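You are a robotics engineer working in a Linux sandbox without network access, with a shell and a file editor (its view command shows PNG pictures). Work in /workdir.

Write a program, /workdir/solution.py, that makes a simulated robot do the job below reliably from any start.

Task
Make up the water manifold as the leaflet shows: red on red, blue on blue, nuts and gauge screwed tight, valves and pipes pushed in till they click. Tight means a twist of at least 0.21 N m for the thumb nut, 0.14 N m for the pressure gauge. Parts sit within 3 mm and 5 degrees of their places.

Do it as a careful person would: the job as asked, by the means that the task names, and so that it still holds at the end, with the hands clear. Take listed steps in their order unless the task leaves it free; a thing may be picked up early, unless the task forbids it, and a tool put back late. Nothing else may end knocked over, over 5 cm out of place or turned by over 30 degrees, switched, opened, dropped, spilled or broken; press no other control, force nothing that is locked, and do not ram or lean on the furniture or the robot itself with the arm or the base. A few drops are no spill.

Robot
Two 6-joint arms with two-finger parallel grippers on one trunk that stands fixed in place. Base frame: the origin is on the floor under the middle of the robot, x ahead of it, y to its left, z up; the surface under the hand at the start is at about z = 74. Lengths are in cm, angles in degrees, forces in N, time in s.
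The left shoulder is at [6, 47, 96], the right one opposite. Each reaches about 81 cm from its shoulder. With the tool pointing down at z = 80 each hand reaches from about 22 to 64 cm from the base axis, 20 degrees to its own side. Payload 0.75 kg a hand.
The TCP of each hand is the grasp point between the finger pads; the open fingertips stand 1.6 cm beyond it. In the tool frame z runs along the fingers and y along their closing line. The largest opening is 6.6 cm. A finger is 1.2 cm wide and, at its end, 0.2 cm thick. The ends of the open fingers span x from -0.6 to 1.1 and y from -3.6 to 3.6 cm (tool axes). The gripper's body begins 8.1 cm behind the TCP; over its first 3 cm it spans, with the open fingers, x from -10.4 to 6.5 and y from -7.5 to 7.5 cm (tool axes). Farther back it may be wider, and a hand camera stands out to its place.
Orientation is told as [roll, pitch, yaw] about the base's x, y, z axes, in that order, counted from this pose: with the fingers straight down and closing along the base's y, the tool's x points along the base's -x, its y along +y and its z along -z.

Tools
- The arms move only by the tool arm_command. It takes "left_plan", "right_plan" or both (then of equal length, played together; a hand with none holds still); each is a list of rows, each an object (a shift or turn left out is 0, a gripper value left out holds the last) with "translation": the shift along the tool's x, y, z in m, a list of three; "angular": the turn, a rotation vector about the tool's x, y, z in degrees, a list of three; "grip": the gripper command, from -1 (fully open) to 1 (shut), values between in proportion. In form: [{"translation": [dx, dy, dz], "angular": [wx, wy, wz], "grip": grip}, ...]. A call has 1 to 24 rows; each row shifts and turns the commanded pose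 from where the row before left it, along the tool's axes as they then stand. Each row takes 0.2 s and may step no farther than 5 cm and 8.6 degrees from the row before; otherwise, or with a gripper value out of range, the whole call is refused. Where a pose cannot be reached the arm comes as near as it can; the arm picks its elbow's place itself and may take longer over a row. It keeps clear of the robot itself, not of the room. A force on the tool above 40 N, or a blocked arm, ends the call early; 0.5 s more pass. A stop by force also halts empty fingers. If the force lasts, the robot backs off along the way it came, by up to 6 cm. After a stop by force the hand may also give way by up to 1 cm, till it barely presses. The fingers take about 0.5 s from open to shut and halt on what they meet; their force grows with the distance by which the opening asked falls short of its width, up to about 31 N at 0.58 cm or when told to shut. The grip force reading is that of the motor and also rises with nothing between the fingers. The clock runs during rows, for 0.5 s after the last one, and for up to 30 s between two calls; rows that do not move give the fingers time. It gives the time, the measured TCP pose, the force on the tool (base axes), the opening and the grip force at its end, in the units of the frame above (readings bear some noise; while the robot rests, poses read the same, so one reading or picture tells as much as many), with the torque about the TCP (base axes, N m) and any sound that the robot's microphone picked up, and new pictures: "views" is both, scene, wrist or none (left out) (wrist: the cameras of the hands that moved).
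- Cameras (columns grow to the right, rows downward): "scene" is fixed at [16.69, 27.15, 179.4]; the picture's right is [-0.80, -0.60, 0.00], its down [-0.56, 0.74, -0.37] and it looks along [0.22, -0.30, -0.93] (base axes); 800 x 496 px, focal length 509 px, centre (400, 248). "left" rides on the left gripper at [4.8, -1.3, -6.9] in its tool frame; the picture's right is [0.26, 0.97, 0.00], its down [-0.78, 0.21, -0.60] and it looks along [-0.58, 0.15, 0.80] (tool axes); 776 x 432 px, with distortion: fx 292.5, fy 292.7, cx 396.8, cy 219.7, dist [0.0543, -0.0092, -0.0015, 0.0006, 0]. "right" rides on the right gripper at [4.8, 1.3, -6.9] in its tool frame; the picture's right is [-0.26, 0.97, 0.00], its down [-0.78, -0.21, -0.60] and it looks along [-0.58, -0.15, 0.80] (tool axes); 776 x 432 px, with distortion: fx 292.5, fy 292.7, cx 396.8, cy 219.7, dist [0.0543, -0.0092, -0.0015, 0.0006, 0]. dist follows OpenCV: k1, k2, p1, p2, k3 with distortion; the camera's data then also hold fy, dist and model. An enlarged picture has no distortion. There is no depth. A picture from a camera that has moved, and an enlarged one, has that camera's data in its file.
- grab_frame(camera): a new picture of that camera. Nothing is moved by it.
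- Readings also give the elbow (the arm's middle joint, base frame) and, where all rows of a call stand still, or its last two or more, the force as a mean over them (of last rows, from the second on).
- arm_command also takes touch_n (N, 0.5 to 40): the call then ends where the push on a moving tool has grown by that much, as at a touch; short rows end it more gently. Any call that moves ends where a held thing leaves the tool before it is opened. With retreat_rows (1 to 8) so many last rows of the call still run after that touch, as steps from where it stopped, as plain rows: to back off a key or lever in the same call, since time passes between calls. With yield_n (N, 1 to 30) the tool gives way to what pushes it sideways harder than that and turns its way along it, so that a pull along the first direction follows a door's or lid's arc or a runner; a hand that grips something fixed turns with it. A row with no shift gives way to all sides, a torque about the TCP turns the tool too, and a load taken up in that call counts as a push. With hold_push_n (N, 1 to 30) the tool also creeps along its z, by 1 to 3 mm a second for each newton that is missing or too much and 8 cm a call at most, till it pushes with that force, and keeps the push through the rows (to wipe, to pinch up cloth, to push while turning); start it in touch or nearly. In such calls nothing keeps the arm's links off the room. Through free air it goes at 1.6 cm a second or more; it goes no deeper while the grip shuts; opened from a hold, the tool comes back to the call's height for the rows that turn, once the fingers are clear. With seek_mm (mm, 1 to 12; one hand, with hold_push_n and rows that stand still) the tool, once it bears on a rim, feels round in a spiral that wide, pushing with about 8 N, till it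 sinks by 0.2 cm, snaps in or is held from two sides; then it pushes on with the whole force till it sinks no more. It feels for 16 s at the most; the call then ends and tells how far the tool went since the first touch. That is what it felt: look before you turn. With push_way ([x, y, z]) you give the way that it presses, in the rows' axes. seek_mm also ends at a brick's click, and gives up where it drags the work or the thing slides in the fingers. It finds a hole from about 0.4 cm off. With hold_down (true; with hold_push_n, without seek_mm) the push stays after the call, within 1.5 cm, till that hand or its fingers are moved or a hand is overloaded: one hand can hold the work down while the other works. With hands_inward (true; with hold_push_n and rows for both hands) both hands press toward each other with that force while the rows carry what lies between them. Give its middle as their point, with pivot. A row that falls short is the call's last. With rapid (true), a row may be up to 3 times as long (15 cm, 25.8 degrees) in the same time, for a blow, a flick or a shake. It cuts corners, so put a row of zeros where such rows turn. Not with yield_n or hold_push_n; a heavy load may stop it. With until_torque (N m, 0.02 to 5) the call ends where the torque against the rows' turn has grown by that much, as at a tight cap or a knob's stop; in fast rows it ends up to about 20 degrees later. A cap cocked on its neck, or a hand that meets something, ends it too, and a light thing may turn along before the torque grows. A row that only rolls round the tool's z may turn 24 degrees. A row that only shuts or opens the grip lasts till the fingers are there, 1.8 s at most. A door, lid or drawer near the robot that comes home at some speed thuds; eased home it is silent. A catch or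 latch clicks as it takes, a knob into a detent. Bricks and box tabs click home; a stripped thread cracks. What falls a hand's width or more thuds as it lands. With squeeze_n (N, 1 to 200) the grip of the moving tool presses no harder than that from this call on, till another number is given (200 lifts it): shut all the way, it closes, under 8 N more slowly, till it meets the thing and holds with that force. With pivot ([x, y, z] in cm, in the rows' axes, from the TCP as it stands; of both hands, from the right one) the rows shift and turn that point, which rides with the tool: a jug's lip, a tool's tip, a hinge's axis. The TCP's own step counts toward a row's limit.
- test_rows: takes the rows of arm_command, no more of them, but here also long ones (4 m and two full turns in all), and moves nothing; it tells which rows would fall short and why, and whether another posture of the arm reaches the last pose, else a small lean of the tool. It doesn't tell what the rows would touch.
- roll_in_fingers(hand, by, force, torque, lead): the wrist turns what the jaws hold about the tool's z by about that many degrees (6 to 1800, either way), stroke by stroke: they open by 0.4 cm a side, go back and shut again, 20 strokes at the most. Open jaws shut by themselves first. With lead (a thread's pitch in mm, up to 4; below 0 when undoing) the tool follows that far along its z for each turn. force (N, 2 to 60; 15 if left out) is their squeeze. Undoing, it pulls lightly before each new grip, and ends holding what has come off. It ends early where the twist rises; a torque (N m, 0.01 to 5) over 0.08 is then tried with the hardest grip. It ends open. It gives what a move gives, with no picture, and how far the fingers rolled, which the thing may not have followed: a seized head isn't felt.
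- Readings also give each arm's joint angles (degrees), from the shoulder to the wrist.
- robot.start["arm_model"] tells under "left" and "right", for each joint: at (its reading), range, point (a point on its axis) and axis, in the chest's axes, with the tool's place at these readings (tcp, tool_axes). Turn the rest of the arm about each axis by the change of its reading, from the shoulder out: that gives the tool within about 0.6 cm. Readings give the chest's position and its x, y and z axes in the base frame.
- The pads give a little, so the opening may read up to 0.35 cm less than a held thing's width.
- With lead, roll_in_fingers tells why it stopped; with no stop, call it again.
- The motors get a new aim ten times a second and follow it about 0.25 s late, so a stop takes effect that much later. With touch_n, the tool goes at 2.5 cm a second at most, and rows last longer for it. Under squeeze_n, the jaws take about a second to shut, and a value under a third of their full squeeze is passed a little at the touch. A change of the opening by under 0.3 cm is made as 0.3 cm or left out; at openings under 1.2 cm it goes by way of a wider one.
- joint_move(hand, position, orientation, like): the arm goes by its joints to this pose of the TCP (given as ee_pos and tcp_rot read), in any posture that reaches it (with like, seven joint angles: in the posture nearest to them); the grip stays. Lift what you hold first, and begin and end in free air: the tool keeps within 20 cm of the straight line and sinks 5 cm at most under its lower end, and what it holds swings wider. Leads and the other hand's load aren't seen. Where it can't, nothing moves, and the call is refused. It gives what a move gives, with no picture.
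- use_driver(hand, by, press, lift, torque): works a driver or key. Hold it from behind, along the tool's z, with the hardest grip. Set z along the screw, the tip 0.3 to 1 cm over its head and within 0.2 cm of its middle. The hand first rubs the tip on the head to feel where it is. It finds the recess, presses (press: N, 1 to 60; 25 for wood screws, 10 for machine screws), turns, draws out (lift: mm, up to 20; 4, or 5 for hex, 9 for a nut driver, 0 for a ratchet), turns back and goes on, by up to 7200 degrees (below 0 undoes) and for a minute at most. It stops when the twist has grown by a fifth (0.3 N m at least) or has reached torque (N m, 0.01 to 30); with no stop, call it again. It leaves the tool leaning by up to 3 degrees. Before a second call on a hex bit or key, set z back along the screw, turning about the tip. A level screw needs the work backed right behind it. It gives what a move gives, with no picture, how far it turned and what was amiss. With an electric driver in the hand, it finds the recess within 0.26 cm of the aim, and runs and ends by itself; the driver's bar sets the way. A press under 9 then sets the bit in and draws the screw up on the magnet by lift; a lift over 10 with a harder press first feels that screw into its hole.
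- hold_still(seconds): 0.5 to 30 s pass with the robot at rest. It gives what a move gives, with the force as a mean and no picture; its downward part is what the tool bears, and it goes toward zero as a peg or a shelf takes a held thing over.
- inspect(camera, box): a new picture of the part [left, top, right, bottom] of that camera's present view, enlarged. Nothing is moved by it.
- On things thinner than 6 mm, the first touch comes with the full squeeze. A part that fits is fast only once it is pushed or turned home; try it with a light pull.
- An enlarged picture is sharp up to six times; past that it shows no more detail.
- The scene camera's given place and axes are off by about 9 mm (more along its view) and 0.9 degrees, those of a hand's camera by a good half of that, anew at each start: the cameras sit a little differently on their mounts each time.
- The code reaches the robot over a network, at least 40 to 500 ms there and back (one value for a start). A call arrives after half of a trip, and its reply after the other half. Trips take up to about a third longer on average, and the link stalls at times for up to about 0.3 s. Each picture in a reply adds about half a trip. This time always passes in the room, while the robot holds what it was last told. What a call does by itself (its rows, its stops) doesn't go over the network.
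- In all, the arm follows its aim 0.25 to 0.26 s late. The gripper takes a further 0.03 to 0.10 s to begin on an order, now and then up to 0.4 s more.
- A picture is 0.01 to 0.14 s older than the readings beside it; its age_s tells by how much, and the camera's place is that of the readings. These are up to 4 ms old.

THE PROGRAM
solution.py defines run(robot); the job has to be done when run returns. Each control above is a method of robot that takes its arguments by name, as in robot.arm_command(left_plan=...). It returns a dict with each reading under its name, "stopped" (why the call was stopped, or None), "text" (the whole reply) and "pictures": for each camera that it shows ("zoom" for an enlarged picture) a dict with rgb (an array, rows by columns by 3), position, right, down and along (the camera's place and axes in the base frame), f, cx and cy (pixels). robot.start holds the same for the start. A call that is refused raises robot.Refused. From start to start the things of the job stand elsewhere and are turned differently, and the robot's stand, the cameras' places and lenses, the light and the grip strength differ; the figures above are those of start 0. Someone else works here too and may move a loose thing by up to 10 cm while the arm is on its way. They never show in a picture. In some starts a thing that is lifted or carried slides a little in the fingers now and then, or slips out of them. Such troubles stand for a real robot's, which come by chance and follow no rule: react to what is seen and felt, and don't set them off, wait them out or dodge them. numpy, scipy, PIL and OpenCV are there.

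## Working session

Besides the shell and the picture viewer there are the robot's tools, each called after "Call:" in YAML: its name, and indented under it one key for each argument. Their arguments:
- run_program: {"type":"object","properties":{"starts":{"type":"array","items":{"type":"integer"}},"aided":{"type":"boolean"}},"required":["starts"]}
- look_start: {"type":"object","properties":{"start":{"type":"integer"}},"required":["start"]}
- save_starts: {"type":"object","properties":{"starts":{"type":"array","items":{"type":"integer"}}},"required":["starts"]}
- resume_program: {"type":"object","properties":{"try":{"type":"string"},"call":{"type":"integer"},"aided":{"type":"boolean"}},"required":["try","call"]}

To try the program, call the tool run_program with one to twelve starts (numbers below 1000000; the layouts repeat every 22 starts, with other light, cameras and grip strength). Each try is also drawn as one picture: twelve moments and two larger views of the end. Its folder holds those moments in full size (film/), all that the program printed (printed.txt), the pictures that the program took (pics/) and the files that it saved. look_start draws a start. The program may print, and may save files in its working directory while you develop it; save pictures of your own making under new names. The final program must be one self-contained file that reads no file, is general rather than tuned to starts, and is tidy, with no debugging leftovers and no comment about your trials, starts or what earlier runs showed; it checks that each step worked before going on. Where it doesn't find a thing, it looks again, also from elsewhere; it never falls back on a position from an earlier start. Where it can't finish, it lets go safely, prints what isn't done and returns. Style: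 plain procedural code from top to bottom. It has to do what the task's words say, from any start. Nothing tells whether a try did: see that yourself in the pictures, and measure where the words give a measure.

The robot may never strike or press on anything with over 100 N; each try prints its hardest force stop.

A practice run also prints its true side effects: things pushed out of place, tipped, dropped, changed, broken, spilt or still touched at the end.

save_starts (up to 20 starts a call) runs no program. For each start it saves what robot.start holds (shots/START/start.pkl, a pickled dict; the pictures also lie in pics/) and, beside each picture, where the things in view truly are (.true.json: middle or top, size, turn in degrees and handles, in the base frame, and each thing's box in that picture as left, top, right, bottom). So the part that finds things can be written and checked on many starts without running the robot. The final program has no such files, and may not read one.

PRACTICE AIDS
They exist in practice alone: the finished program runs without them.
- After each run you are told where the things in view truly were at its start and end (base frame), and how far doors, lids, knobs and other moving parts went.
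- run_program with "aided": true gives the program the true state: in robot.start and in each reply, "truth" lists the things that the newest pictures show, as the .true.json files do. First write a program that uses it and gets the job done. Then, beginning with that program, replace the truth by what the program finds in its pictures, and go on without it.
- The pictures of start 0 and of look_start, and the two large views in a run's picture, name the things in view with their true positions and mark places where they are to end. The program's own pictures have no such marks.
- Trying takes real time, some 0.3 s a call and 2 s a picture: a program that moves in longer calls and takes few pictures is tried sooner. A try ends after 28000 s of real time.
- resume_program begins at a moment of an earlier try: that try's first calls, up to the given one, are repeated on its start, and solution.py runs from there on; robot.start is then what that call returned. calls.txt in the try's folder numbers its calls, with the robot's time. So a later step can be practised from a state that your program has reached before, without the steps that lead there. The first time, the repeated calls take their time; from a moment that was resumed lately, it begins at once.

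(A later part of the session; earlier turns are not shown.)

```bash
cd /workdir && cat src/e_*.py src/g_*.py
```

```text
# ---------------------------------------------------------------- fitting models to pictures

# For each material: its usual colour, and how much its lightness and its two hues vary (on a log scale).
LOOKS = {WOOD: ((186, 157, 121), (0.28, 0.04, 0.05)), RED: ((190, 60, 58), (0.3, 0.2, 0.1)),
         BLUE: ((60, 98, 180), (0.3, 0.13, 0.13)), BRASS: ((160, 120, 45), (0.45, 0.11, 0.2)),
         COPPER: ((172, 95, 55), (0.4, 0.16, 0.13)), WHITE: ((235, 235, 232), (0.22, 0.04, 0.04)),
         BLACK: ((50, 49, 48), (0.3, 0.05, 0.05)), STEEL: ((175, 173, 170), (0.4, 0.05, 0.05)),
         HOLE: ((50, 38, 27), (0.33, 0.1, 0.1)), BORE: ((72, 42, 8), (0.3, 0.13, 0.2)),
         HAND: ((50, 50, 50), (0.3, 0.05, 0.05)), SILVER: ((200, 190, 175), (0.35, 0.06, 0.08)),
         PAPER: ((188, 182, 172), (0.3, 0.04, 0.05)), ANY: ((186, 157, 121), (0.5, 0.2, 0.2))}
MODEL_FLAW = 0.025


def colour_features(rgb):
    """Lightness and two hues on a log scale, so that an edge looks alike in any light."""
    mix = np.array([[1 / 3, 1 / 3, 1 / 3], [1, -1, 0], [0, 1, -1]], np.float32)
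    return np.log(np.asarray(rgb, np.float32) + 25) @ mix.T


COLOUR = colour_features([LOOKS[m][0] for m in sorted(LOOKS)])
SPREAD = np.array([LOOKS[m][1] for m in sorted(LOOKS)])


def make_view(picture):
    """A pinhole view of a picture that the robot sent."""
    rgb, f, cx, cy = picture['rgb'], picture['f'], picture['cx'], picture['cy']
    valid = np.ones(rgb.shape[:2], np.uint8)
    if picture.get('dist') is not None:
        real = np.array([[f, 0, cx - 0.5], [0, picture.get('fy', f), cy - 0.5], [0, 0, 1]])
        ideal = np.array([[f, 0, cx - 0.5], [0, f, cy - 0.5], [0, 0, 1]])
        maps = cv2.initUndistortRectifyMap(real, np.array(picture['dist']), None, ideal, rgb.shape[1::-1], cv2.CV_32FC1)
        rgb = cv2.remap(rgb, *maps, cv2.INTER_LINEAR, borderMode=cv2.BORDER_REPLICATE)
        valid = cv2.remap(valid, *maps, cv2.INTER_NEAREST)
    axes = Rotation.from_matrix(np.c_[picture['right'], picture['down'], picture['along']]).as_matrix()
    return Record(rgb=rgb, features=colour_features(rgb), f=f, centre=np.array([cx - 0.5, cy - 0.5]),
                  pose=pose(picture['position'], axes), valid=valid)


def project(view, points):
    local = apply(inverse(view.pose), points)
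    return view.centre + view.f * local[..., :2] / np.maximum(local[..., 2:], 1e-3)


def pixel_rays(view, pixels):
    return unit(np.c_[(pixels - view.centre) / view.f, np.ones(len(pixels))]) @ view.pose[:3, :3].T


def in_view(view, pixels, margin=3):
    size = np.array(view.valid.shape[::-1])
    inside = ((pixels >= margin) & (pixels < size - margin)).all(-1)
    cell = np.clip(pixels, 0, size - 1).astype(int)
    return inside & (view.valid[cell[..., 1], cell[..., 0]] > 0)


def look_up(image, pixels):
    grid = np.ascontiguousarray(pixels, np.float32)
    return cv2.remap(image, grid, None, cv2.INTER_LINEAR, borderMode=cv2.BORDER_REPLICATE)


def visible_edges(view, group, others, most=1500, spacing=2.5):
    """Where the group's models say that one material meets another in the view, and how that edge should look."""
    eye, things = view.pose[:3, 3], list(group) + list(others)
    outlines = [outline_points(thing, eye) for thing in group]
    points, tangents = (np.concatenate(rows) for rows in zip(*outlines))
    owner = np.repeat(np.arange(len(group)), [len(rows[0]) for rows in outlines])
    pixels = project(view, points)
    along = project(view, points + 0.12 * tangents) - pixels
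    length = norm(along, axis=1) + 1e-9
    normals = np.c_[along[:, 1], -along[:, 0]] / length[:, None]
    share = np.minimum(length / spacing, 1) * in_view(view, pixels) * ((points - eye) @ view.pose[:3, 2] > 2)
    weight = np.bincount(owner, share, len(group))[owner] + 100
    share *= np.minimum(4 * most / weight ** 0.6 / max((share / weight ** 0.6).sum(), 1e-3), 1)
    keep = np.flatnonzero(np.diff(np.floor(np.cumsum(share)), prepend=0) > 0)

    def beside(offset):
        both = np.r_[pixels[keep] + offset * normals[keep], pixels[keep] - offset * normals[keep]]
        return [values.reshape(2, -1) for values in cast(things, eye, pixel_rays(view, both))]

    distance, sides, hit = beside(0.25)
    away = norm(points[keep] - eye, axis=1)
    good = (sides[0] != sides[1]) & (sides != HAND).all(0) & (hit == owner[keep]).any(0)
    good &= np.abs(distance.min(0) - away) < 0.15 + np.sqrt(away / view.f)
    keep, sides = keep[good], sides[:, good]
    good = (beside(1.8)[1] == sides).all(0)
    keep, sides = keep[good], sides[:, good]
    step = COLOUR[sides[0]] - COLOUR[sides[1]]
    weights = step / (SPREAD[sides[0]] ** 2 + SPREAD[sides[1]] ** 2 + np.array([0.1, 0.05, 0.05]) ** 2)
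    contrast = (weights * step).sum(1)
    good = contrast > 1.5
    keep, weights = keep[good], weights[good] / contrast[good, None]
    return Record(points=points[keep], pixels=pixels[keep], normals=normals[keep], weights=weights.astype(np.float32),
                  owner=owner[keep], index=keep, sides=sides[:, good])


def pixel_motion(view, points, frame):
    """How far each point moves in the picture for a unit of each shift and turn about the frame."""
    local = apply(inverse(view.pose), points)
    by_point = np.zeros((len(points), 2, 3))
    by_point[:, 0, 0] = by_point[:, 1, 1] = 1
    by_point[:, :, 2] = -local[:, :2] / local[:, 2:]
    by_point = by_point * (view.f / local[:, 2, None, None]) @ view.pose[:3, :3].T
    turns = [np.radians(np.cross(axis, points - frame[:3, 3])) for axis in frame[:3, :3].T]
    return np.concatenate([by_point @ frame[:3, :3], by_point @ np.stack(turns, 2)], 2)


def gradient_images(view, pixels, margin, blur):
    """The smoothed colour gradients around the pixels, scaled so that a full step reads 1, and their corner."""
    low = np.maximum(pixels.min(0) - margin, 0).astype(int)
    high = (pixels.max(0) + margin + 2).astype(int)
    smooth = cv2.GaussianBlur(view.features[low[1]:high[1], low[0]:high[0]], (0, 0), blur)
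    scale = 2.5 * np.hypot(blur, 0.9) / 2
    return [cv2.Sobel(smooth, cv2.CV_32F, *order, ksize=1, scale=scale) for order in ((1, 0), (0, 1))], low


def edge_strength(gradients, corner, pixels, normals, weights):
    """How much the picture looks like the expected edge at pixels (edges by trials by 2)."""
    across = sum(look_up(image, pixels - corner) * normals[:, axis, None, None].astype(np.float32)
                 for axis, image in enumerate(gradients))
    return np.einsum('ntc,nc->nt', across, weights)


def search(view, edges, members, free):
    """The amount of a freedom that lays its things' edges best on the picture, by narrowing random trials."""
    chosen = np.flatnonzero(members[edges.owner])
    size = free.spread.shape[1]
    if len(chosen) < 12:
        return np.zeros(size)
    chosen = chosen[np.linspace(0, len(chosen) - 1, min(260, len(chosen))).astype(int)]
    pixels, normals, weights = edges.pixels[chosen], edges.normals[chosen], edges.weights[chosen]
    motion = pixel_motion(view, edges.points[chosen], free.frame) @ free.spread
    random = np.random.default_rng(0)
    reach = np.sqrt(np.median((motion ** 2).sum((1, 2))))
    trials, blur = random.normal(size=(400 * size, size)), reach / 3.5
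    trials[0] = 0
    while True:
        blur = max(blur, 1.0)
        gradients, corner = gradient_images(view, pixels, 3 * reach + 8, blur)
        moved = pixels[:, None] + np.einsum('nij,tj->nti', motion, trials, optimize=True)
        strength = edge_strength(gradients, corner, moved, normals, weights)
        score = np.clip(strength, -0.15, 0.6).mean(0) - 0.004 * (trials ** 2).sum(1)
        best = trials[np.argsort(-score)[:25]]
        if blur <= 1.0:
            return best[0]
        blur /= 1.45
        sharpness = np.einsum('nij,nik->jk', motion, motion) / len(motion) / (0.7 * blur) ** 2 + 5 * np.eye(size)
        trials = np.r_[best, np.repeat(best, 24, 0) + random.multivariate_normal(np.zeros(size), inverse(sharpness), 600)]


def edge_offsets(view, edges, reach):
    """For each edge point, the offsets along its normal at which the picture has such an edge, and their strengths."""
    offsets = np.arange(-reach - 0.5, reach + 0.6, 0.5)
    gradients, corner = gradient_images(view, edges.pixels, reach + 6, 0.8)
    line = edges.pixels[:, None] + offsets[None, :, None] * edges.normals[:, None]
    strength = edge_strength(gradients, corner, line, edges.normals, edges.weights)
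    before, middle, after = strength[:, :-2], strength[:, 1:-1], strength[:, 2:]
    peak = (middle >= before) & (middle > after) & (middle > 0.2)
    fine = 0.25 * (before - after) / np.minimum(before - 2 * middle + after, -1e-6)
    return offsets[1:-1] + np.where(peak, fine, 0), np.where(peak, np.minimum(middle, 0.8), 0)


def freedom(things, frame, spread):
    """Things that may move as one body; spread holds the likely shifts and turns about the frame."""
    spread = np.diag(spread) if np.ndim(spread) == 1 else spread
    return Record(things=things, frame=frame, spread=spread[:, spread.any(0)])


def fit(view, things, freedoms, others=(), wide=(), most=1500):
    """Moves the things within their freedoms, the first outermost, till their edges fit the view.

    The freedoms listed in wide are searched first. The result tells each freedom's move and what stays uncertain
    of the first, and for each thing its pose, the number of its edge points in view and the share that was found.
    """
    members = np.array([[any(thing is member for member in free.things) for thing in things] for free in freedoms])
    ends = np.cumsum([free.spread.shape[1] for free in freedoms])
    parts = [slice(end - free.spread.shape[1], end) for end, free in zip(ends, freedoms)]
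    amount, normal = np.zeros(ends[-1]), np.eye(ends[-1])
    counts, found = np.zeros(len(things)), np.zeros(len(things))

    def placed():
        moves = [about(free.frame, free.spread @ amount[part]) for free, part in zip(freedoms, parts)]
        poses = np.array([thing.pose for thing in things])
        for move, inside in zip(moves[::-1], members[::-1]):
            poses[inside] = move @ poses[inside]
        return moves, poses

    def edges_now():
        return visible_edges(view, [Record(shape=thing.shape, pose=at) for thing, at in zip(things, placed()[1])], others, most)

    for index in wide:
        amount[parts[index]] = search(view, edges_now(), members[index], freedoms[index])
    for widths in ((3.0, 2.0, 1.5, 1.0), (1.5, 1.0, 0.8, 0.8)):
        edges = edges_now()
        if len(edges.points) < 12:
            break
        offsets, strengths = edge_offsets(view, edges, 2.5 * widths[0])
        slope = np.zeros((len(offsets), len(amount)))
        for free, part, inside, move in zip(freedoms, parts, members[:, edges.owner], placed()[0]):
            frame = pose(apply(move, free.frame[:3, 3]), free.frame[:3, :3])
            motion = pixel_motion(view, edges.points[inside], frame) @ free.spread
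            slope[inside, part] = np.einsum('ni,nij->nj', edges.normals[inside], motion)
        change = np.zeros(len(amount))
        flaw = MODEL_FLAW * view.f / norm(edges.points - view.pose[:3, 3], axis=1, keepdims=True)
        for width in np.hypot(np.repeat(widths, 2)[:, None, None], flaw):
            match = strengths * np.exp(-0.5 * ((offsets - (slope @ change)[:, None]) / width) ** 2)
            match /= (match.sum(1, keepdims=True) + 0.08) * (2 * width) ** 2
            normal = slope.T @ (slope * match.sum(1)[:, None]) + np.eye(len(amount))
            change = np.linalg.solve(normal, slope.T @ (match * offsets).sum(1) - amount)
        amount += change
        hit = ((np.abs(offsets - (slope @ change)[:, None]) < 1.2 + flaw) & (strengths > 0)).any(1)
        counts, found = np.bincount(edges.owner, minlength=len(things)), np.bincount(edges.owner, hit, len(things))
    moves, poses = placed()
    spread = freedoms[0].spread
    return Record(moves=moves, poses=poses, counts=counts, shares=found / np.maximum(counts, 1), count=counts.sum(),
                  share=found.sum() / max(counts.sum(), 1), strain=norm(amount[parts[0]]),
                  covariance=spread @ inverse(normal)[parts[0], parts[0]] @ spread.T)


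# ---------------------------------------------------------------- free space

CELL = 0.25
# The boxes of the gripper's body in the tool's frame: rail, camera, motor block and wrist.
HAND_BOXES = (((-2.2, 2.2), (-7.5, 7.5), (-9.3, -6.7)), ((2.2, 6.3), (-2.3, 2.3), (-8.7, -6.5)),
              ((-10.4, -2), (-2.4, 2.4), (-13, -8.7)), ((-3.2, 3.2), (-3.2, 3.2), (-23, -9.3)))


def box_corners(thing):
    return apply(thing.pose, list(product(*zip(thing.shape.low, thing.shape.high))))


def make_room(things):
    """The things' heights as seen from above and, at each level, how far each spot lies beside what is higher."""
    things = [thing for thing in things if thing.kind != 'table']
    corners = np.concatenate([box_corners(thing) for thing in things] or [np.zeros((1, 3))])
    origin = np.r_[corners.min(0)[:2] - 5, TABLE]
    tops = np.full(((corners.max(0) + 5 - origin)[:2] / CELL).astype(int), TABLE)
    for thing in things:
        cells = ((box_corners(thing) - origin)[:, :2] / CELL).astype(int)
        x, y = np.mgrid[cells[:, 0].min():cells[:, 0].max() + 1, cells[:, 1].min():cells[:, 1].max() + 1].reshape(2, -1)
        eye = centre_of(thing) + Z * 400
        rays = unit(np.c_[origin[:2] + (np.c_[x, y] + 0.5) * CELL, np.full(len(x), eye[2] - 400)] - eye)
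        tops[x, y] = np.maximum(tops[x, y], eye[2] + cast([thing], eye, rays)[0] * rays[:, 2])
    beside = [np.zeros(tops.shape, np.uint8)]
    for level in np.arange(TABLE, tops.max() + 2 * CELL, CELL):
        free = cv2.distanceTransform((tops < level + 0.05).astype(np.uint8), cv2.DIST_L2, 5)
        beside.append((np.clip(free, 0.5, 25) * 10 - 5).astype(np.uint8))
    return Record(origin=origin, tops=tops, beside=np.array(beside))


def top_at(room, points):
    cells = np.clip(((points[..., :2] - room.origin[:2]) / CELL).astype(int), 0, np.array(room.tops.shape) - 1)
    return room.tops[cells[..., 0], cells[..., 1]]


def clearance(room, points, radii=0.0):
    """The least sideways gap between balls at these points and the things in the room; 0 or less where they touch."""
    cells = (points - room.origin) / CELL
    cells[..., 2] += 1 - radii / CELL
    x, y, z = (np.clip(cells[..., axis].astype(int), 0, size - 1) for axis, size in enumerate(np.roll(room.beside.shape, -1)))
    return (room.beside[z, x, y] * (CELL / 10) - radii).min(-1)


def spread_out(poses, points):
    """The points as they lie at each of the poses."""
    return points @ np.swapaxes(poses[:, :3, :3], 1, 2) + poses[:, None, :3, 3]


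def finger_section(z):
    """The least and greatest x of a finger, and its inner and outer face, at these z."""
    return [np.interp(-z, -FINGER[:, 0], column) for column in FINGER[:, 1:].T]


@cache
def hand_balls():
    """Points all over the shut hand in the tool's frame, each with a radius and with the way it moves as the hand opens."""
    rows = []
    for z in np.r_[np.arange(1.6, -2.0, -0.5), np.arange(-2.2, -7.5, -0.9)]:
        x0, x1, inner, outer = finger_section(z)
        rows += [(x, side * y, z, max(0, -0.05 * z), side / 2) for x in np.linspace(x0, x1, 4) for y in (inner, outer) for side in (-1, 1)]
    for limits in HAND_BOXES:
        axes = [np.linspace(low + 0.3, high - 0.3, int((high - low) / 1.9) + 2) for low, high in limits]
        rows += [(*point, 0.8, 0) for point in product(*axes) if any(value in axis[[0, -1]] for value, axis in zip(point, axes))]
    return np.array(rows)


def hand_clearance(room, tools, openings):
    """The gap between the room's things and the hand, at each of these tool poses."""
    balls = hand_balls()
    spread = tools[:, None, :3, 1] * np.reshape(openings, (-1, 1, 1)) * balls[:, 4:]
    return clearance(room, spread_out(tools, balls[:, :3]) + spread, balls[:, 3])


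def arm_clearance(room, arm, tools, openings):
    """The gap between the room's things and the hand with its forearm."""
    wrists = tools[:, :3, 3] - HAND_LENGTH * tools[:, :3, 2]
    forearms = wrists[:, None] + unit(arm.shoulder - wrists)[:, None] * np.arange(0, 25, 4)[:, None]
    return np.minimum(hand_clearance(room, tools, openings), clearance(room, forearms, 3.5))


@cache
def skin_of(kind, colour):
    """Points all over a thing, in its own frame."""
    points = np.concatenate([outline_points(make_thing(kind, colour), eye)[0] for eye in 300 * np.eye(3)])
    return points[np.unique(np.round(points / 0.6), axis=0, return_index=True)[1]]
```

```bash
cd /workdir && cat src/h_*.py
```

```text
# ---------------------------------------------------------------- where the hands truly are

OFFSETS, SAG, MOUNT, FRAME, LOCAL = slice(0, 6), slice(6, 8), slice(8, 14), slice(14, 20), slice(20, 26)
ERROR_SPREAD = np.array([1.0, 1.0, 1.2, 2.8, 1.5, 2.8, 0.3, 0.5, 0.3, 0.3, 0.5, 0.35, 0.35, 0.35,
                         1.2, 1.2, 0.5, 0.2, 0.2, 0.6, 0.07, 0.07, 0.07, 0.15, 0.15, 0.15])
# For each joint: how far its friction holds it back, how much that scatters, and how much a load changes it (degrees).
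PLAY, LAG_SCATTER = np.array([0.11, 1.15, 0.28, 0.12, 0.22, 0.12]), np.array([0.07, 0.12, 0.17, 0.12, 0.14, 0.13])
LAG_CHANGE = np.array([0.1, 1.2, 0.5, 0.2, 0.25, 0.1])
STIFFNESS = np.array([0.75, 2.3, 4.2, 1.36, 0.65, 0.18])  # N m per degree
TABLE_FRAME = pose((45, 0, TABLE))
OPEN, SEEN = 6.6, 0.45
FEET = {'header': [(-STUD_X, 0, 0), (STUD_X, 0, 0)], 'bar': [(0, -2, 0), (0, 2, 0)]}


class Setback(Exception):
    """A step did not work out."""


def read_pose(reply, name):
    return pose(reply[name + '_ee_pos'], Rotation.from_euler('xyz', reply[name + '_tcp_rot'], True).as_matrix() @ TOOL_DOWN)


def lag_doubt(share):
    return (share * LAG_CHANGE)[:, None, None] ** 2 * np.diag([1, 0.08])


def make_arm(start, name):
    """An arm: its readings, its commanded pose, its joints' friction and the errors of its readings."""
    shoulder, read = np.add(start['chest position'], start['arm_model'][name]['point'][1]), read_pose(start, name)
    return Record(name=name, side=np.sign(shoulder[1]), shoulder=shoulder, read=read, command=read,
                  joints=backward(shoulder, read)[0], width=start[name + '_gripper_width'],
                  mount=inverse(read) @ make_view(start['pictures'][name]).pose,
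                  bias=np.zeros(6), play=PLAY.copy(), lag_covariance=lag_doubt(1.0),
                  errors=np.zeros(len(ERROR_SPREAD)), covariance=np.diag(ERROR_SPREAD ** 2), held=None, hold=None,
                  origin=None, has_bearings=False)


def joint_errors(joints, errors):
    """How far the joints stand from their readings: a fixed offset, and a sag that grows with the reach."""
    upper, forearm = np.sin(np.radians([joints[1] + UPPER_BEND, joints[1] + joints[2]]))
    return errors[OFFSETS] + np.r_[0, errors[SAG] * (1.5 * upper + forearm - 1.8, forearm - 1), 0, 0, 0]


def tool_at(arm, joints, errors):
    tool = forward(arm.shoulder, joints + joint_errors(joints, errors))[0]
    return about(TABLE_FRAME, errors[FRAME]) @ tool @ twist_pose(errors[LOCAL])


def tool_pose(arm):
    return tool_at(arm, arm.joints, arm.errors)


def camera_pose(arm, errors):
    return tool_at(arm, arm.joints, errors) @ arm.mount @ twist_pose(errors[MOUNT])


def true_joints(arm, tools):
    """The true joint angles that bring the tool to these poses, and the reach that is left."""
    return backward(arm.shoulder, inverse(about(TABLE_FRAME, arm.errors[FRAME])) @ tools @ inverse(twist_pose(arm.errors[LOCAL])))


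def joints_to_read(arm, tool):
    joints = true_joints(arm, tool)[0]
    return joints - joint_errors(joints, arm.errors)


def take_readings(job, reply):
    job.heard += str(reply.get('heard') or '')
    for arm in job.arms:
        arm.read, arm.width = read_pose(reply, arm.name), reply[arm.name + '_gripper_width']
        before, arm.joints = arm.joints, backward(arm.shoulder, arm.read)[0]
        fading = np.ones(len(arm.errors))
        fading[LOCAL] = np.exp(-norm(arm.joints - before) / 30)
        arm.errors = arm.errors * fading
        arm.covariance = arm.covariance * np.outer(fading, fading) + np.diag((1 - fading ** 2) * ERROR_SPREAD ** 2)
        if arm.held:
            arm.held.pose = tool_pose(arm) @ arm.hold


def learn_errors(arm, view, camera, frame, things, freedoms, others, wide):
    """Fits the things to a hand camera's view and corrects the arm's errors by it (a Kalman filter).

    camera gives that camera's pose among the things for any errors.
    """
    view.pose = camera(arm.errors)
    nudged = [camera(arm.errors + 0.01 * nudge) @ inverse(view.pose) for nudge in np.eye(len(arm.errors))]
    slope = np.array([pose_twist(inverse(frame) @ move @ frame) / 0.01 for move in nudged]).T
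    expected = slope @ arm.covariance @ slope.T
    unsure = bool((np.sqrt(np.diag(expected)) > np.repeat([0.2, 0.4], 3)).any())
    result = fit(view, things, [freedom(things, frame, np.linalg.cholesky(expected))] + freedoms, others, [0] * unsure + wide)
    result.good = result.count > 60 and result.share > SEEN
    if result.good:
        gain = arm.covariance @ slope.T @ inverse(expected)
        left = 0.9 * result.covariance + 0.1 * inverse(inverse(expected) + np.diag([1e2] * 3 + [25.0] * 3))
        arm.errors = arm.errors + gain @ pose_twist(inverse(frame) @ inverse(result.moves[0]) @ frame)
        arm.covariance = arm.covariance + gain @ (left - expected) @ gain.T
        view.pose = inverse(result.moves[0]) @ view.pose
    return result


def fingers_of(arm, tool, kind='finger'):
    return [make_thing(kind, side, tool @ pose(Y * side * arm.width / 2)) for side in (-1, 1)]


def hand_view(job, arm):
    return make_view(send(job, arm, [arm.command], views='wrist')['pictures'][arm.name])


def calibrate_camera(job, arm):
    """Finds how the hand camera sits on its mount from the fingertips in its picture."""
    tips = fingers_of(arm, np.eye(4), 'fingertip')
    return learn_errors(arm, hand_view(job, arm), lambda errors: arm.mount @ twist_pose(errors[MOUNT]), np.eye(4),
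                        tips, [], [], []).good


def standing(job):
    return [thing for thing in without(job.things, [arm.held for arm in job.arms]) if not is_lost(thing)]


def group_of(job, thing):
    """The thing and all that rests on it."""
    return [thing] + [member for other in job.things if other.base is thing for member in group_of(job, other)]


def room_without(job, thing):
    return make_room(without(standing(job), group_of(job, thing)))


def top_down(job):
    """The things on the table, each before those that rest on it."""
    return [member for thing in standing(job) if thing.base is None for member in group_of(job, thing) if member.kind != 'table']


def move_group(job, thing, move):
    for member in group_of(job, thing):
        member.pose = move @ member.pose


def slack_of(thing):
    """How far a thing may lie from where it was seen last: shifts and turns about its middle."""
    if thing.kind in (*BASES, 'header', 'bar'):
        return np.array([0.25, 0.25, 0, 0, 0, 2.0 if thing.kind == 'bar' else 0.6])
    if thing.pose[2, 2] < 0.9:
        return np.array([0.3, 0.3, 0.05, 3.0, 3.0, 3.0])
    tilt, rise = 0.8 * (thing.kind != 'nut'), 0.1 * bool(thing.seat and not thing.seat.done)
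    return np.array([0.25, 0.25, rise, tilt, tilt, 5.0 * (thing.kind == 'valve')])


def look(job, arm, focus=()):
    """Takes a picture with the hand camera and corrects the hand's pose by it, and the places of the things in focus.

    focus lists things with their slack, each before those that rest on it. Gives the view with the share of all
    edges that were found, and with that share for each thing in focus.
    """
    view, things, tool = hand_view(job, arm), standing(job), tool_pose(arm)
    arm.covariance[LOCAL, LOCAL] += np.diag(ERROR_SPREAD[LOCAL] ** 2) / 3
    loose, slacks = top_down(job), {id(thing): slack for thing, slack in focus}
    freedoms = [freedom(group_of(job, thing), pose(centre_of(thing)), slacks.get(id(thing), 0.35 * slack_of(thing)))
                for thing in loose]
    result = learn_errors(arm, view, lambda errors: camera_pose(arm, errors), tool, things, freedoms,
                          fingers_of(arm, tool) + [arm.held] * bool(arm.held), [1 + index_of(loose, thing) for thing, _ in focus])
    if arm.held:
        arm.held.pose = tool_pose(arm) @ arm.hold
    debug('look', result.count, result.share, base_twist(tool, tool_pose(arm)))  #dbg
    snap(view, [Record(shape=t.shape, pose=inverse(result.moves[0]) @ p) for t, p in zip(things, result.poses)], fingers_of(arm, tool_pose(arm)) + [arm.held] * bool(arm.held))  #dbg
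    view.share, view.shares = result.share * result.good, []
    for thing, _ in focus:
        group = [index_of(things, other) for other in group_of(job, thing)]
        count = result.counts[group].sum()
        view.shares.append(result.shares[group] @ result.counts[group] / count if result.good and count >= 15 else 0.0)
        found = inverse(result.moves[0]) @ result.poses[group[0]]
        debug('  focus', thing.kind, count, view.shares[-1], base_twist(thing.pose, found))  #dbg
        if min(view.shares) > SEEN:
            move_group(job, thing, found @ inverse(thing.pose))
    return view


def see_held(job, arm, view, slack=1.0):
    """Finds how the part sits between the fingers; gives the share of its edges that were found."""
    tool, part = tool_pose(arm), arm.held
    view.pose = camera_pose(arm, arm.errors)
    spread = np.c_[np.diag([0.15, 0.03, 0.15, 0.5, 2.5, 0.5]), np.r_[0, 0, 0, 2.5 * arm.hold[:3, :3] @ GRIP[part.kind][2]]]
    spread = np.linalg.cholesky(spread @ spread.T) * slack
    result = fit(view, [part], [freedom([part], tool @ pose(PAD), spread)], standing(job) + fingers_of(arm, tool), [0])
    share = result.share * (result.count >= 15)
    debug('held', result.count, share, pose_twist(inverse(tool @ pose(PAD)) @ result.moves[0] @ tool @ pose(PAD)))  #dbg
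    if share > SEEN:
        part.pose, arm.hold = result.poses[0], inverse(tool) @ result.poses[0]
    snap(view, [part], standing(job) + fingers_of(arm, tool), 'h')  #dbg
    return share


# ---------------------------------------------------------------- moving the hands

def forget_command(arm):
    """Goes on from the measured pose after the robot has changed the commanded one by itself."""
    arm.command, arm.bias, arm.lag_covariance = arm.read, np.zeros(6), lag_doubt(1.0)


def send(job, arm, commands, grip=None, **options):
    """Plays commanded poses as rows, till their end or a stop."""
    rows, poses = [], []
    for command in commands:
        twist = base_twist(arm.command, command)
        count = int(max(norm(twist[:3]) / 4.9, norm(twist[3:]) / 8.4)) + 1
        for _ in range(count):
            before, arm.command = arm.command, twisted(arm.command, twist / count)
            step = pose_twist(inverse(before) @ arm.command)
            rows.append({'translation': (step[:3] / 100).tolist(), 'angular': step[3:].tolist()})
            poses.append(arm.command)
    if grip is not None:
        rows[0]['grip'] = grip
    for first in range(0, len(rows), 24):
        reply = job.robot.arm_command(**{arm.name + '_plan': rows[first:first + 24]}, **options)
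        take_readings(job, reply)
        reply['short'] = bool(reply['stopped']) or any('out of reach' in key for key in reply)
        if reply['short']:
            forget_command(arm)
            break
    return reply


def joint_lag(arm):
    return backward(arm.shoulder, arm.command)[0] - arm.joints


def follow(job, arm, path, free=True, **options):
    """Moves through joint readings. Each joint is commanded ahead by as much as its friction holds it back."""
    start, way, commands = arm.joints, np.zeros(6), []
    for before, joints in zip([start, *path], path):
        way = np.clip(way + (joints - before) / 0.12, -1, 1)
        commands.append(forward(arm.shoulder, np.clip(joints + arm.bias + way * arm.play, JOINT_LOW, JOINT_HIGH))[0])
    reply = send(job, arm, commands + commands[-1:], **options)
    arm.lag_covariance = arm.lag_covariance + lag_doubt(min(0.05 + np.abs(arm.joints - start).max() / 40, 1))
    if free and not reply['short']:
        debug('  lag', arm.name[0], arm.joints.round(0), way.round(0), joint_lag(arm), arm.bias, arm.held and arm.held.kind)  #dbg
        learn_lag(arm, way)
    return reply


def learn_lag(arm, way):
    """Corrects each joint's sag and friction by how far it stayed behind its command (a Kalman filter)."""
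    slope = np.c_[np.ones(6), way] * (np.abs(way) > 0.9)[:, None]
    across = np.einsum('jab,jb->ja', arm.lag_covariance, slope)
    gain = across / ((across * slope).sum(1) + LAG_SCATTER ** 2)[:, None]
    change = gain * (joint_lag(arm) - arm.bias - way * arm.play)[:, None]
    arm.bias, arm.play = arm.bias + change[:, 0], np.clip(arm.play + change[:, 1], 0.4 * PLAY, 2 * PLAY)
    arm.lag_covariance = arm.lag_covariance - gain[:, :, None] * across[:, None]


def eased(count):
    """Fractions of a way that start and end gently."""
    return 0.5 - 0.5 * np.cos(np.pi * np.arange(1, count + 1) / count)


def glide(job, arm, goal, step=1.5, **options):
    """Moves the tool along a straight line."""
    start = tool_pose(arm)
    twist = base_twist(start, goal)
    count = int(max(norm(twist[:3]) / step, norm(twist[3:]) / (3 * step))) + 1
    return follow(job, arm, [joints_to_read(arm, twisted(start, twist * share)) for share in eased(count)], **options)


def miss_of(arm, goal):
    """How far the hand, or the foot of the part in it, is from a goal in cm; height and turn count for less."""
    tool, points = tool_pose(arm), apply(arm.hold, FEET.get(arm.held.kind, [(0, 0, 0)])) if arm.held else PAD[None]
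    offsets = (apply(tool, points) - apply(goal, points)) * (1, 1, 0.4)
    return np.hypot(norm(offsets, axis=1).max(), gap(tool, goal)[1] / 15)


def settle(job, arm, goal, tolerance):
    """Glides to a goal and corrects what the readings show to be missing."""
    for _ in range(4):
        if miss_of(arm, goal) < tolerance:
            break
        glide(job, arm, goal)
        debug('  settle', miss_of(arm, goal), base_twist(goal, tool_pose(arm)))  #dbg


def grip_for(width):
    return float(np.clip(1 - 2 * width / OPEN, -1, 1))


def set_opening(job, arm, width, **options):
    return send(job, arm, [arm.command], grip=grip_for(width), **options)


def raised(arm, tool, rise):
    """The tool's pose so much higher, drawn in toward the shoulder as far as the reach asks."""
    wrist = tool[:3, 3] - HAND_LENGTH * tool[:3, 2] - arm.shoulder
    allowed = np.sqrt(max(max(norm(wrist), 56) ** 2 - (wrist[2] + rise) ** 2, 400))
    return shifted(tool, np.r_[min(allowed - norm(wrist[:2]), 0) * unit(wrist[:2]), rise])


def load_clearance(room, arm, tools, opening):
    """The gap between the room's things and the hand with what it holds."""
    gaps = arm_clearance(room, arm, tools, opening)
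    if arm.held:
        gaps = np.minimum(gaps, clearance(room, spread_out(tools @ arm.hold, skin_of(arm.held.kind, arm.held.colour)), 0.2))
    return gaps


def paced(path, tools):
    """A path of joint readings cut into rows that start and end gently."""
    lengths = np.r_[0, np.cumsum([max(np.divide(gap(a, b), (3.0, 7.5))) + 1e-6 for a, b in zip(tools, tools[1:])])]
    count = int(lengths[-1]) + 4
    speeds = np.minimum(np.minimum(np.arange(count), np.arange(count)[::-1]) + 0.5, 3)
    return np.array([np.interp(np.cumsum(speeds) / speeds.sum() * lengths[-1], lengths, column) for column in path.T]).T


def way_over(room, arm, goal):
    """The lowest way up, across and down to a tool pose that keeps well clear of the room's things."""
    start = tool_pose(arm)
    for height in max(start[2, 3], goal[2, 3]) + np.arange(0, 33, 3.0):
        up, down = (np.unwrap([joints_to_read(arm, raised(arm, end, rise)) for rise in np.linspace(0, height - end[2, 3], 8)],
                              period=360, axis=0) for end in (start, goal))
        path = np.clip(np.r_[up, np.linspace(up[-1], down[-1], 40), down[::-1]], JOINT_LOW + 2, JOINT_HIGH - 2)
        tools = np.array([tool_at(arm, joints, arm.errors) for joints in path])
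        gaps = load_clearance(room, arm, tools, arm.width)
        if load_clearance(room, arm, pose(Z * -2.0) @ tools[8:-8], arm.width).min() > 2.0 and gaps.min() > min(gaps[0], gaps[-1], 1) - 0.3:
            return paced(path, tools)
    raise Setback('no clear way for the arm was found')


def still_held(arm):
    if arm.held and arm.width < min(width_for(arm.held.kind, inverse(arm.hold)), GRIP[arm.held.kind][0]) - 0.6:
        part, arm.held = arm.held, None
        lose(part)
        raise Setback(f'the {name_of(part)} slipped out of the fingers')


def travel(job, arm, goal):
    room = make_room(standing(job))
    for _ in range(3):
        reply = follow(job, arm, way_over(room, arm, goal))
        still_held(arm)
        if not reply['short']:
            return
    raise Setback('the arm was stopped on its way')


def parking_pose(arm):
    azimuth = 60 * arm.side
    return pose(arm.shoulder + turn(Z * azimuth) @ (18, 0, 5), tool_rotation(azimuth))


def park(job, arm):
    if gap(tool_pose(arm), parking_pose(arm))[0] > 6:
        travel(job, arm, parking_pose(arm))
```

```bash
cd /workdir && cat src/i_*.py
```

```text
# ---------------------------------------------------------------- planning grasps and hand-overs

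LEAST_REACH_LEFT, RISE, REGRASP_COST, NARROWING = 2.6, 4.0, 14.0, 0.7
LEANS = (-90, -75, -60, -50, -40, -30, -20, -10, 0, 10, 20, 30, 40, 50, 60, 75, 90)
FULL_TURN = range(0, 360, 15)
# For each kind: its width between the fingers, how much wider they open, and the axis about which it is round or long.
GRIP = {'valve': (2.45, 1.4, Z), 'pipe': (1.5, 1.7, Z), 'nut': (3.1, 1.4, Z), 'gauge': (4.8, 1.6, Z),
        'header': (2.4, 2.6, X), 'bar': (2.4, 1.4, Y), 'board': (3.04, 1.4, Z)}


def width_for(kind, holds):
    """A part's width between the fingers, for tool poses in its frame."""
    if kind != 'valve':
        return np.full(holds.shape[:-2], GRIP[kind][0])
    height = (holds @ np.r_[PAD, 1])[..., 2]
    return np.select([height < 2, (height < 6) & (np.abs(holds[..., 1, 1]) > 0.79)], [1.5, 3.62], GRIP[kind][0])


def opening_for(kind, holds):
    return width_for(kind, holds) + GRIP[kind][1]


def pinch(point, azimuth, lean, roll=0):
    """The tool's pose, in a part's frame, in which the pads meet at this point."""
    return pose(point, turn(Z * azimuth) @ turn(X * roll) @ tool_rotation(0, lean)) @ pose(-PAD * (abs(lean) > 0, 1, 1))


def closes_freely(shape, tool, width):
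    """Whether nothing that sticks out of the part gets between the fingers."""
    x, y, z = apply(inverse(tool), shape.edges[:, :3]).T
    x0, x1, inner, _ = finger_section(z)
    between = (z < 1.85) & (x > x0 - 0.25) & (x < x1 + 0.25) & (np.abs(y) < OPEN / 2)
    return not (between & (np.abs(y) > width / 2 + inner + 0.15)).any()


def valve_ways():
    """A valve is held beside its handle or across it, and by one of its ends where it lies too near to something."""
    beside = [((0, 0, z), azimuth, lean, 0, (lean / 25) ** 2 + (z < 6) / 2)
              for z in (5.9, 6.8) for azimuth in FULL_TURN for lean in LEANS[1:-1] if abs(wrap(azimuth, 180)) > 40]
    beside = [way for way in beside if closes_freely(shape_of('valve', RED), pinch(*way[:4]), GRIP['valve'][0] + 0.1)]
    across = [(turn(Z * (side + off)) @ (-0.25 * np.sign(lean), (-0.6, 0.6)[side > 0], 4.7), side + off, lean, 0,
               (lean / 35) ** 2 + (off / 15) ** 2 + 1) for side in (0, 180) for off in range(-30, 31, 10) for lean in LEANS]
    ends = [(turn(Z * azimuth) @ (-0.25 * np.sign(lean), 0, z), azimuth, lean, 0, 25)
            for z in (0.7, 7.3) for azimuth in FULL_TURN for lean in (-90, 90)]
    return beside + across + ends


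@cache
def grasps_of(kind, colour):
    """The ways to hold a part: tool poses in its frame with their costs, and the turns that leave the part the same."""
    spins = [np.eye(4)]
    if kind == 'header':
        ways = [((0.3, 0, 2.5), azimuth, lean, roll, (lean / 30) ** 2 + (roll / 25) ** 2)
                for azimuth in (0, 180) for lean in LEANS[3:-3] for roll in range(-50, 51, 10)]
    elif kind == 'bar':
        spins.append(flat_pose(0, 0, 0, 180))
        ways = [((0, y, 1.15 + abs(roll) / 40), 90, lean, roll, (lean / 30) ** 2 + abs(y) / 2 + (roll / 4) ** 2)
                for y in (-3, 0, 3) for lean in LEANS[3:-3] for roll in (-14, -7, 0, 7, 14)]
    elif kind == 'board':
        ways = [((x, y, BOARD_HEIGHT + 1.2), azimuth, lean, 0, (lean / 15) ** 2) for x in (-STUD_X, STUD_X)
                for y in (-ROW_Y, ROW_Y) for azimuth in (90, 270) for lean in LEANS[4:-4]]
    elif kind == 'valve':
        ways = valve_ways()
    else:
        spins = [flat_pose(0, 0, 0, azimuth) for azimuth in FULL_TURN]
        heights = {'pipe': (6.0, 7.4), 'nut': (1.25,), 'gauge': (3.2,)}[kind]
        ways = [((0, 0, z), 0, lean, 0, (lean / 25) ** 2 + (z > 7)) for z in heights for lean in LEANS]
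        ways = [way for way in ways if closes_freely(shape_of(kind, colour), pinch(*way[:4]), GRIP[kind][0] + 0.1)]
    return Record(tools=np.array([pinch(*way[:4]) for way in ways]), costs=np.array([way[4] for way in ways]),
                  spins=np.array(spins))


def posture_costs(arm, tools):
    """How awkward each of these tool poses is for the arm; infinite where it can't get there."""
    joints, left = true_joints(arm, tools)
    joints = joints - arm.errors[OFFSETS]
    inside = np.minimum(joints - JOINT_LOW, JOINT_HIGH - joints).min(-1)
    cost = (np.maximum(6.5 - left, 0) / 1.6) ** 2 + (np.maximum(25 - joints[..., 4], 0) / 8) ** 2
    cost += (np.maximum(25 - inside, 0) / 15) ** 2 + (np.maximum(left - 25, 0) / 6) ** 2
    return np.where((inside > 6) & (joints[..., 4] > 10) & (left > LEAST_REACH_LEFT), cost, np.inf), joints


def reach_costs(arm, tools):
    """The cost of coming down to each of these tool poses from above."""
    (low, low_joints), (high, high_joints) = posture_costs(arm, tools), posture_costs(arm, pose(Z * RISE) @ tools)
    camera_rise = tools[..., 2, :3] @ arm.mount[:3, 2]
    cost = (low + high) / 2 + (np.maximum(camera_rise + 0.6, 0) / 0.3) ** 2
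    return np.where(np.abs(high_joints - low_joints).max(-1) < 45, cost, np.inf)


@cache
def room_of_part(kind, colour, up):
    """A room with nothing but the part, afloat, with this direction of its own upward; and the part's pose in it."""
    at = pose(Z * (TABLE + 16), Rotation.align_vectors([Z], [up])[0].as_matrix())
    return make_room([make_thing(kind, colour, at)]), at


def own_clearance(part, at, holds):
    """The gap between a part at this pose and the open hand, at each of these tool poses in its frame."""
    room, afloat = room_of_part(part.kind, part.colour, tuple(at[2, :3].round(1)))
    return hand_clearance(room, afloat @ holds, opening_for(part.kind, holds))


def grasp_costs(room, arm, part, at, tools):
    """The cost of taking or leaving the part, at this pose, with each of the tool poses given in its frame.

    A grasp that is only clear with the fingers less open and a little higher costs much more.
    """
    costs = reach_costs(arm, at @ tools)
    reached = np.isfinite(costs)
    if room is not None and reached.any():
        holds = tools[reached]
        openings, own_gaps = opening_for(part.kind, holds), 3 * own_clearance(part, at, holds)
        gaps = np.minimum(arm_clearance(room, arm, at @ holds, openings), own_gaps)
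        extra, tight = np.where(gaps > 0.1, 1 / np.maximum(gaps, 0.2) ** 2, np.inf), (gaps <= 0.1) & (own_gaps > 0.1)
        if tight.any():
            extra[tight] = np.where(arm_clearance(room, arm, shifted(at, Z * 0.3) @ holds[tight], openings[tight] - NARROWING) > 0.1, 45, np.inf)
        costs[reached] += extra
    return costs


def make_place(base, at, depth=0.0, cost=0.0, seat=None):
    """A place for a part: on what, where on that, and how deep it has to be lowered into it."""
    return Record(base=base, at=at, depth=depth, cost=cost, seat=seat)


def pose_of(place):
    return place.base.pose @ place.at


def can_screw(holds):
    return holds[..., 2, 2] < -0.99


def place_costs(room, arm, part, place, holds):
    """The costs of the holds (tool poses in the part's frame) at a place, for each spin of the part."""
    costs = grasp_costs(room, arm, part, pose_of(place), grasps_of(part.kind, part.colour).spins[:, None] @ holds)
    if place.seat and part.kind in TIGHT:
        costs[:, ~can_screw(holds)] += np.inf if place.seat.part else REGRASP_COST
    return costs


def free_holes(job, part):
    """The empty holes in the trays that can keep this part upright."""
    taken, places = np.array([thing.pose[:3, 3] for thing in without(standing(job), [part])]), []
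    for tray in of_kind(job, 'tray') * (part.kind in SUNK):
        for kind, slot, hole in tray_slots(tray.colour):
            fits = hole and (kind != 'gauge' or part.kind == 'gauge')
            if fits and norm(taken - apply(tray.pose, slot[:3, 3]), axis=1).min() > 1.5:
                depth = SUNK[part.kind] + 1.2 * (part.kind == 'gauge' != kind)
                places += [make_place(tray, flat_pose(*slot[:2, 3], TRAY_HEIGHT - depth, yaw), depth, (kind != part.kind) / 2)
                           for yaw in range(0, 360, 45 if part.kind == 'valve' else 360)]
    return places


def flat_rests(job, room, part):
    """Clear flat spots on the trays and on the table between them where the part can lie as it lay.

    A lying part that has to be stood up gets its top turned toward a shoulder.
    """
    (left, right), places, random = of_kind(job, 'tray'), [], np.random.default_rng(job.doubt)
    most = 80 + 20 * job.doubt
    skin, attitude, stands_up = skin_of(part.kind, part.colour), part.attitude, part.kind in SUNK and is_lying(part)
    if part.kind == 'valve' and stands_up:
        attitude = rolled_down(pose(rotation=turn(Y * np.copysign(90, -attitude[2, 0]))))[:3, :3]
    for attempt in range(40 * most):
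        ends = [apply(tray.pose, (random.uniform(-14, 14), 0, 0)) for tray in (left, right)]
        spot = ends[0] + random.uniform() * (ends[1] - ends[0])
        toward = azimuth_of(job.arms[attempt % 2].shoulder - spot) - azimuth_of(attitude[:, 2])
        at = pose(spot, turn(Z * (random.normal(toward, 30) if stands_up else random.uniform(0, 360))) @ attitude)
        points = apply(at, skin)
        tops = top_at(room, points)
        lift = Z * (tops.max() - points[:, 2].min())
        if np.ptp(tops) < 0.1 and clearance(room, points + lift + Z * 0.3) > 1.2:
            base = base_under(job, spot)
            places.append(make_place(base, inverse(base.pose) @ shifted(at, lift), cost=1 + 20 * (part.kind in SUNK and not stands_up)))
            if len(places) == most:
                break
    return places


def covers(thing, point):
    local = apply(inverse(thing.pose), point)[:2]
    return bool((local > thing.shape.low[:2]).all() and (local < thing.shape.high[:2]).all())


def base_under(job, point):
    return next((thing for thing in standing(job) if thing.kind in ('tray', 'board') and covers(thing, point)), job.things[0])


def is_lying(part):
    return part.attitude[2, 2] < 0.7


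def plan_route(job, part, goals, with_rests):
    """The cheapest way to bring a part to one of the goals, by way of rests where one grasp won't do.

    Gives the first arm and grasp, and all places with the cost that is left once the part is there.
    """
    room, grasps = room_without(job, part), grasps_of(part.kind, part.colour)
    rests = free_holes(job, part) + flat_rests(job, room, part) if with_rests else []
    places, doubt = goals + rests, job.doubt * job.random.random((2, len(grasps.costs)))
    costs = np.array([[place_costs(room, arm, part, place, grasps.tools).min(0) for place in places] for arm in job.arms])
    fees = np.array([place.cost + REGRASP_COST * (index >= len(goals)) for index, place in enumerate(places)])
    left = np.where(np.arange(len(places)) < len(goals), fees, np.inf)
    for _ in range(4):
        onward = (costs + left[:, None]).min(1) + grasps.costs + doubt
        left[len(goals):] = ((costs + onward[:, None]).min((0, 2)) + fees)[len(goals):]
    picks = np.array([grasp_costs(room, arm, part, part.pose, grasps.spins[:, None] @ grasps.tools) for arm in job.arms])
    totals = picks + onward[:, None]
    arm, spin, grasp = np.unravel_index(totals.argmin(), totals.shape)
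    return Record(part=part, cost=totals.min(), arm=job.arms[arm], spin=grasps.spins[spin], hold=grasps.tools[grasp],
                  places=places, left=left, room=room)


def best_route(job, parts, goals):
    """The cheapest route of any of these parts."""
    routes = [plan_route(job, part, goals, False) for part in parts]
    if min(route.cost for route in routes) > 1.3 * REGRASP_COST:
        routes = [plan_route(job, part, goals, True) for part in parts]
    route = min(routes, key=lambda route: route.cost)
    if not np.isfinite(route.cost):
        raise Setback(f'no way to carry the {name_of(route.part)} was found')
    return route


def best_place(arm, route):
    """Where to bring the part as it truly sits in the hand, or nearly so, and with which spin; None if nowhere."""
    holds = np.array([inverse(arm.hold), route.hold])
    doubts = [0, 8 if max(np.divide(gap(*holds), (0.8, 20))) < 1 else np.inf]
    totals = np.array([(place_costs(route.room, arm, arm.held, place, holds) + doubts).min(1) + left
                       for place, left in zip(route.places, route.left)])
    if not np.isfinite(totals).any():
        return None
    place, spin = np.unravel_index(totals.argmin(), totals.shape)
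    return route.places[place], grasps_of(arm.held.kind, arm.held.colour).spins[spin]


def make_seats():
    """The parts' places on the board in the leaflet's order, each with the seat under it and how deep it goes in."""
    def seat(kind, colour, x, y, z, depth, under=None):
        return Record(kind=kind, colour=colour, at=flat_pose(x, y, BOARD_HEIGHT + z), depth=depth, under=under,
                      part=None, fast=False, done=False)

    headers = {colour: seat('header', colour, 0, side * ROW_Y, 0, 0.94) for colour, side in SIDE.items()}
    clamped = STUD_TOP - BOARD_HEIGHT - BLOCK_HEIGHT
    bars = [seat('bar', None, x, 0, BLOCK_HEIGHT, clamped) for x in (-STUD_X, STUD_X)]
    nuts = [seat('nut', None, x, 0, BLOCK_HEIGHT + 1.2, clamped - 1.2) for x in (-STUD_X, STUD_X)]
    gauge = seat('gauge', None, GAUGE_X, ROW_Y, GAUGE_PORT_TOP - 1.0, 1.0, headers[BLUE])
    valves = [seat('valve', colour, x, side * ROW_Y, PORT_TOP - SUNK['valve'], SUNK['valve'], headers[colour])
              for colour, side in SIDE.items() for x in PORT_X]
    pipes = [seat('pipe', valve.colour, *valve.at[:2, 3], PORT_TOP + VALVE_TOP - SUNK['valve'] - 2.3, 2.3, valve) for valve in valves]
    return [*headers.values(), *bars, *nuts, gauge, *valves, *pipes]


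def place_of(job, seat):
    """A seat as a place on the part under it, or on the board."""
    if seat.under:
        return make_place(seat.under.part, inverse(seat.under.at) @ seat.at, seat.depth, seat=seat)
    return make_place(of_kind(job, 'board')[0], seat.at, seat.depth, seat=seat)


def open_seats(job):
    """The unfinished seats of the leaflet's current step."""
    unfinished = [seat for seat in job.seats if not seat.done]
    return [seat for seat in unfinished if seat.kind == unfinished[0].kind]


def parts_for(job, seat):
    """The parts that could go in a seat."""
    return [part for part in standing(job) if (part.kind, part.colour) == (seat.kind, seat.colour) and part.seat is None]


def part_for(job, seat):
    """The part that suits a seat best when the like seats get theirs too."""
    seats, parts = [other for other in open_seats(job) if other.colour == seat.colour and not other.part], parts_for(job, seat)
    costs = [[min(plan_route(job, part, [place_of(job, other)], False).cost, 2 * REGRASP_COST)
              + (norm((part.pose - pose_of(place_of(job, other)))[:3, 3]) / 20) ** 2 for part in parts] for other in seats]
    return [parts[column] for row, column in zip(*linear_sum_assignment(costs)) if seats[row] is seat]
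```

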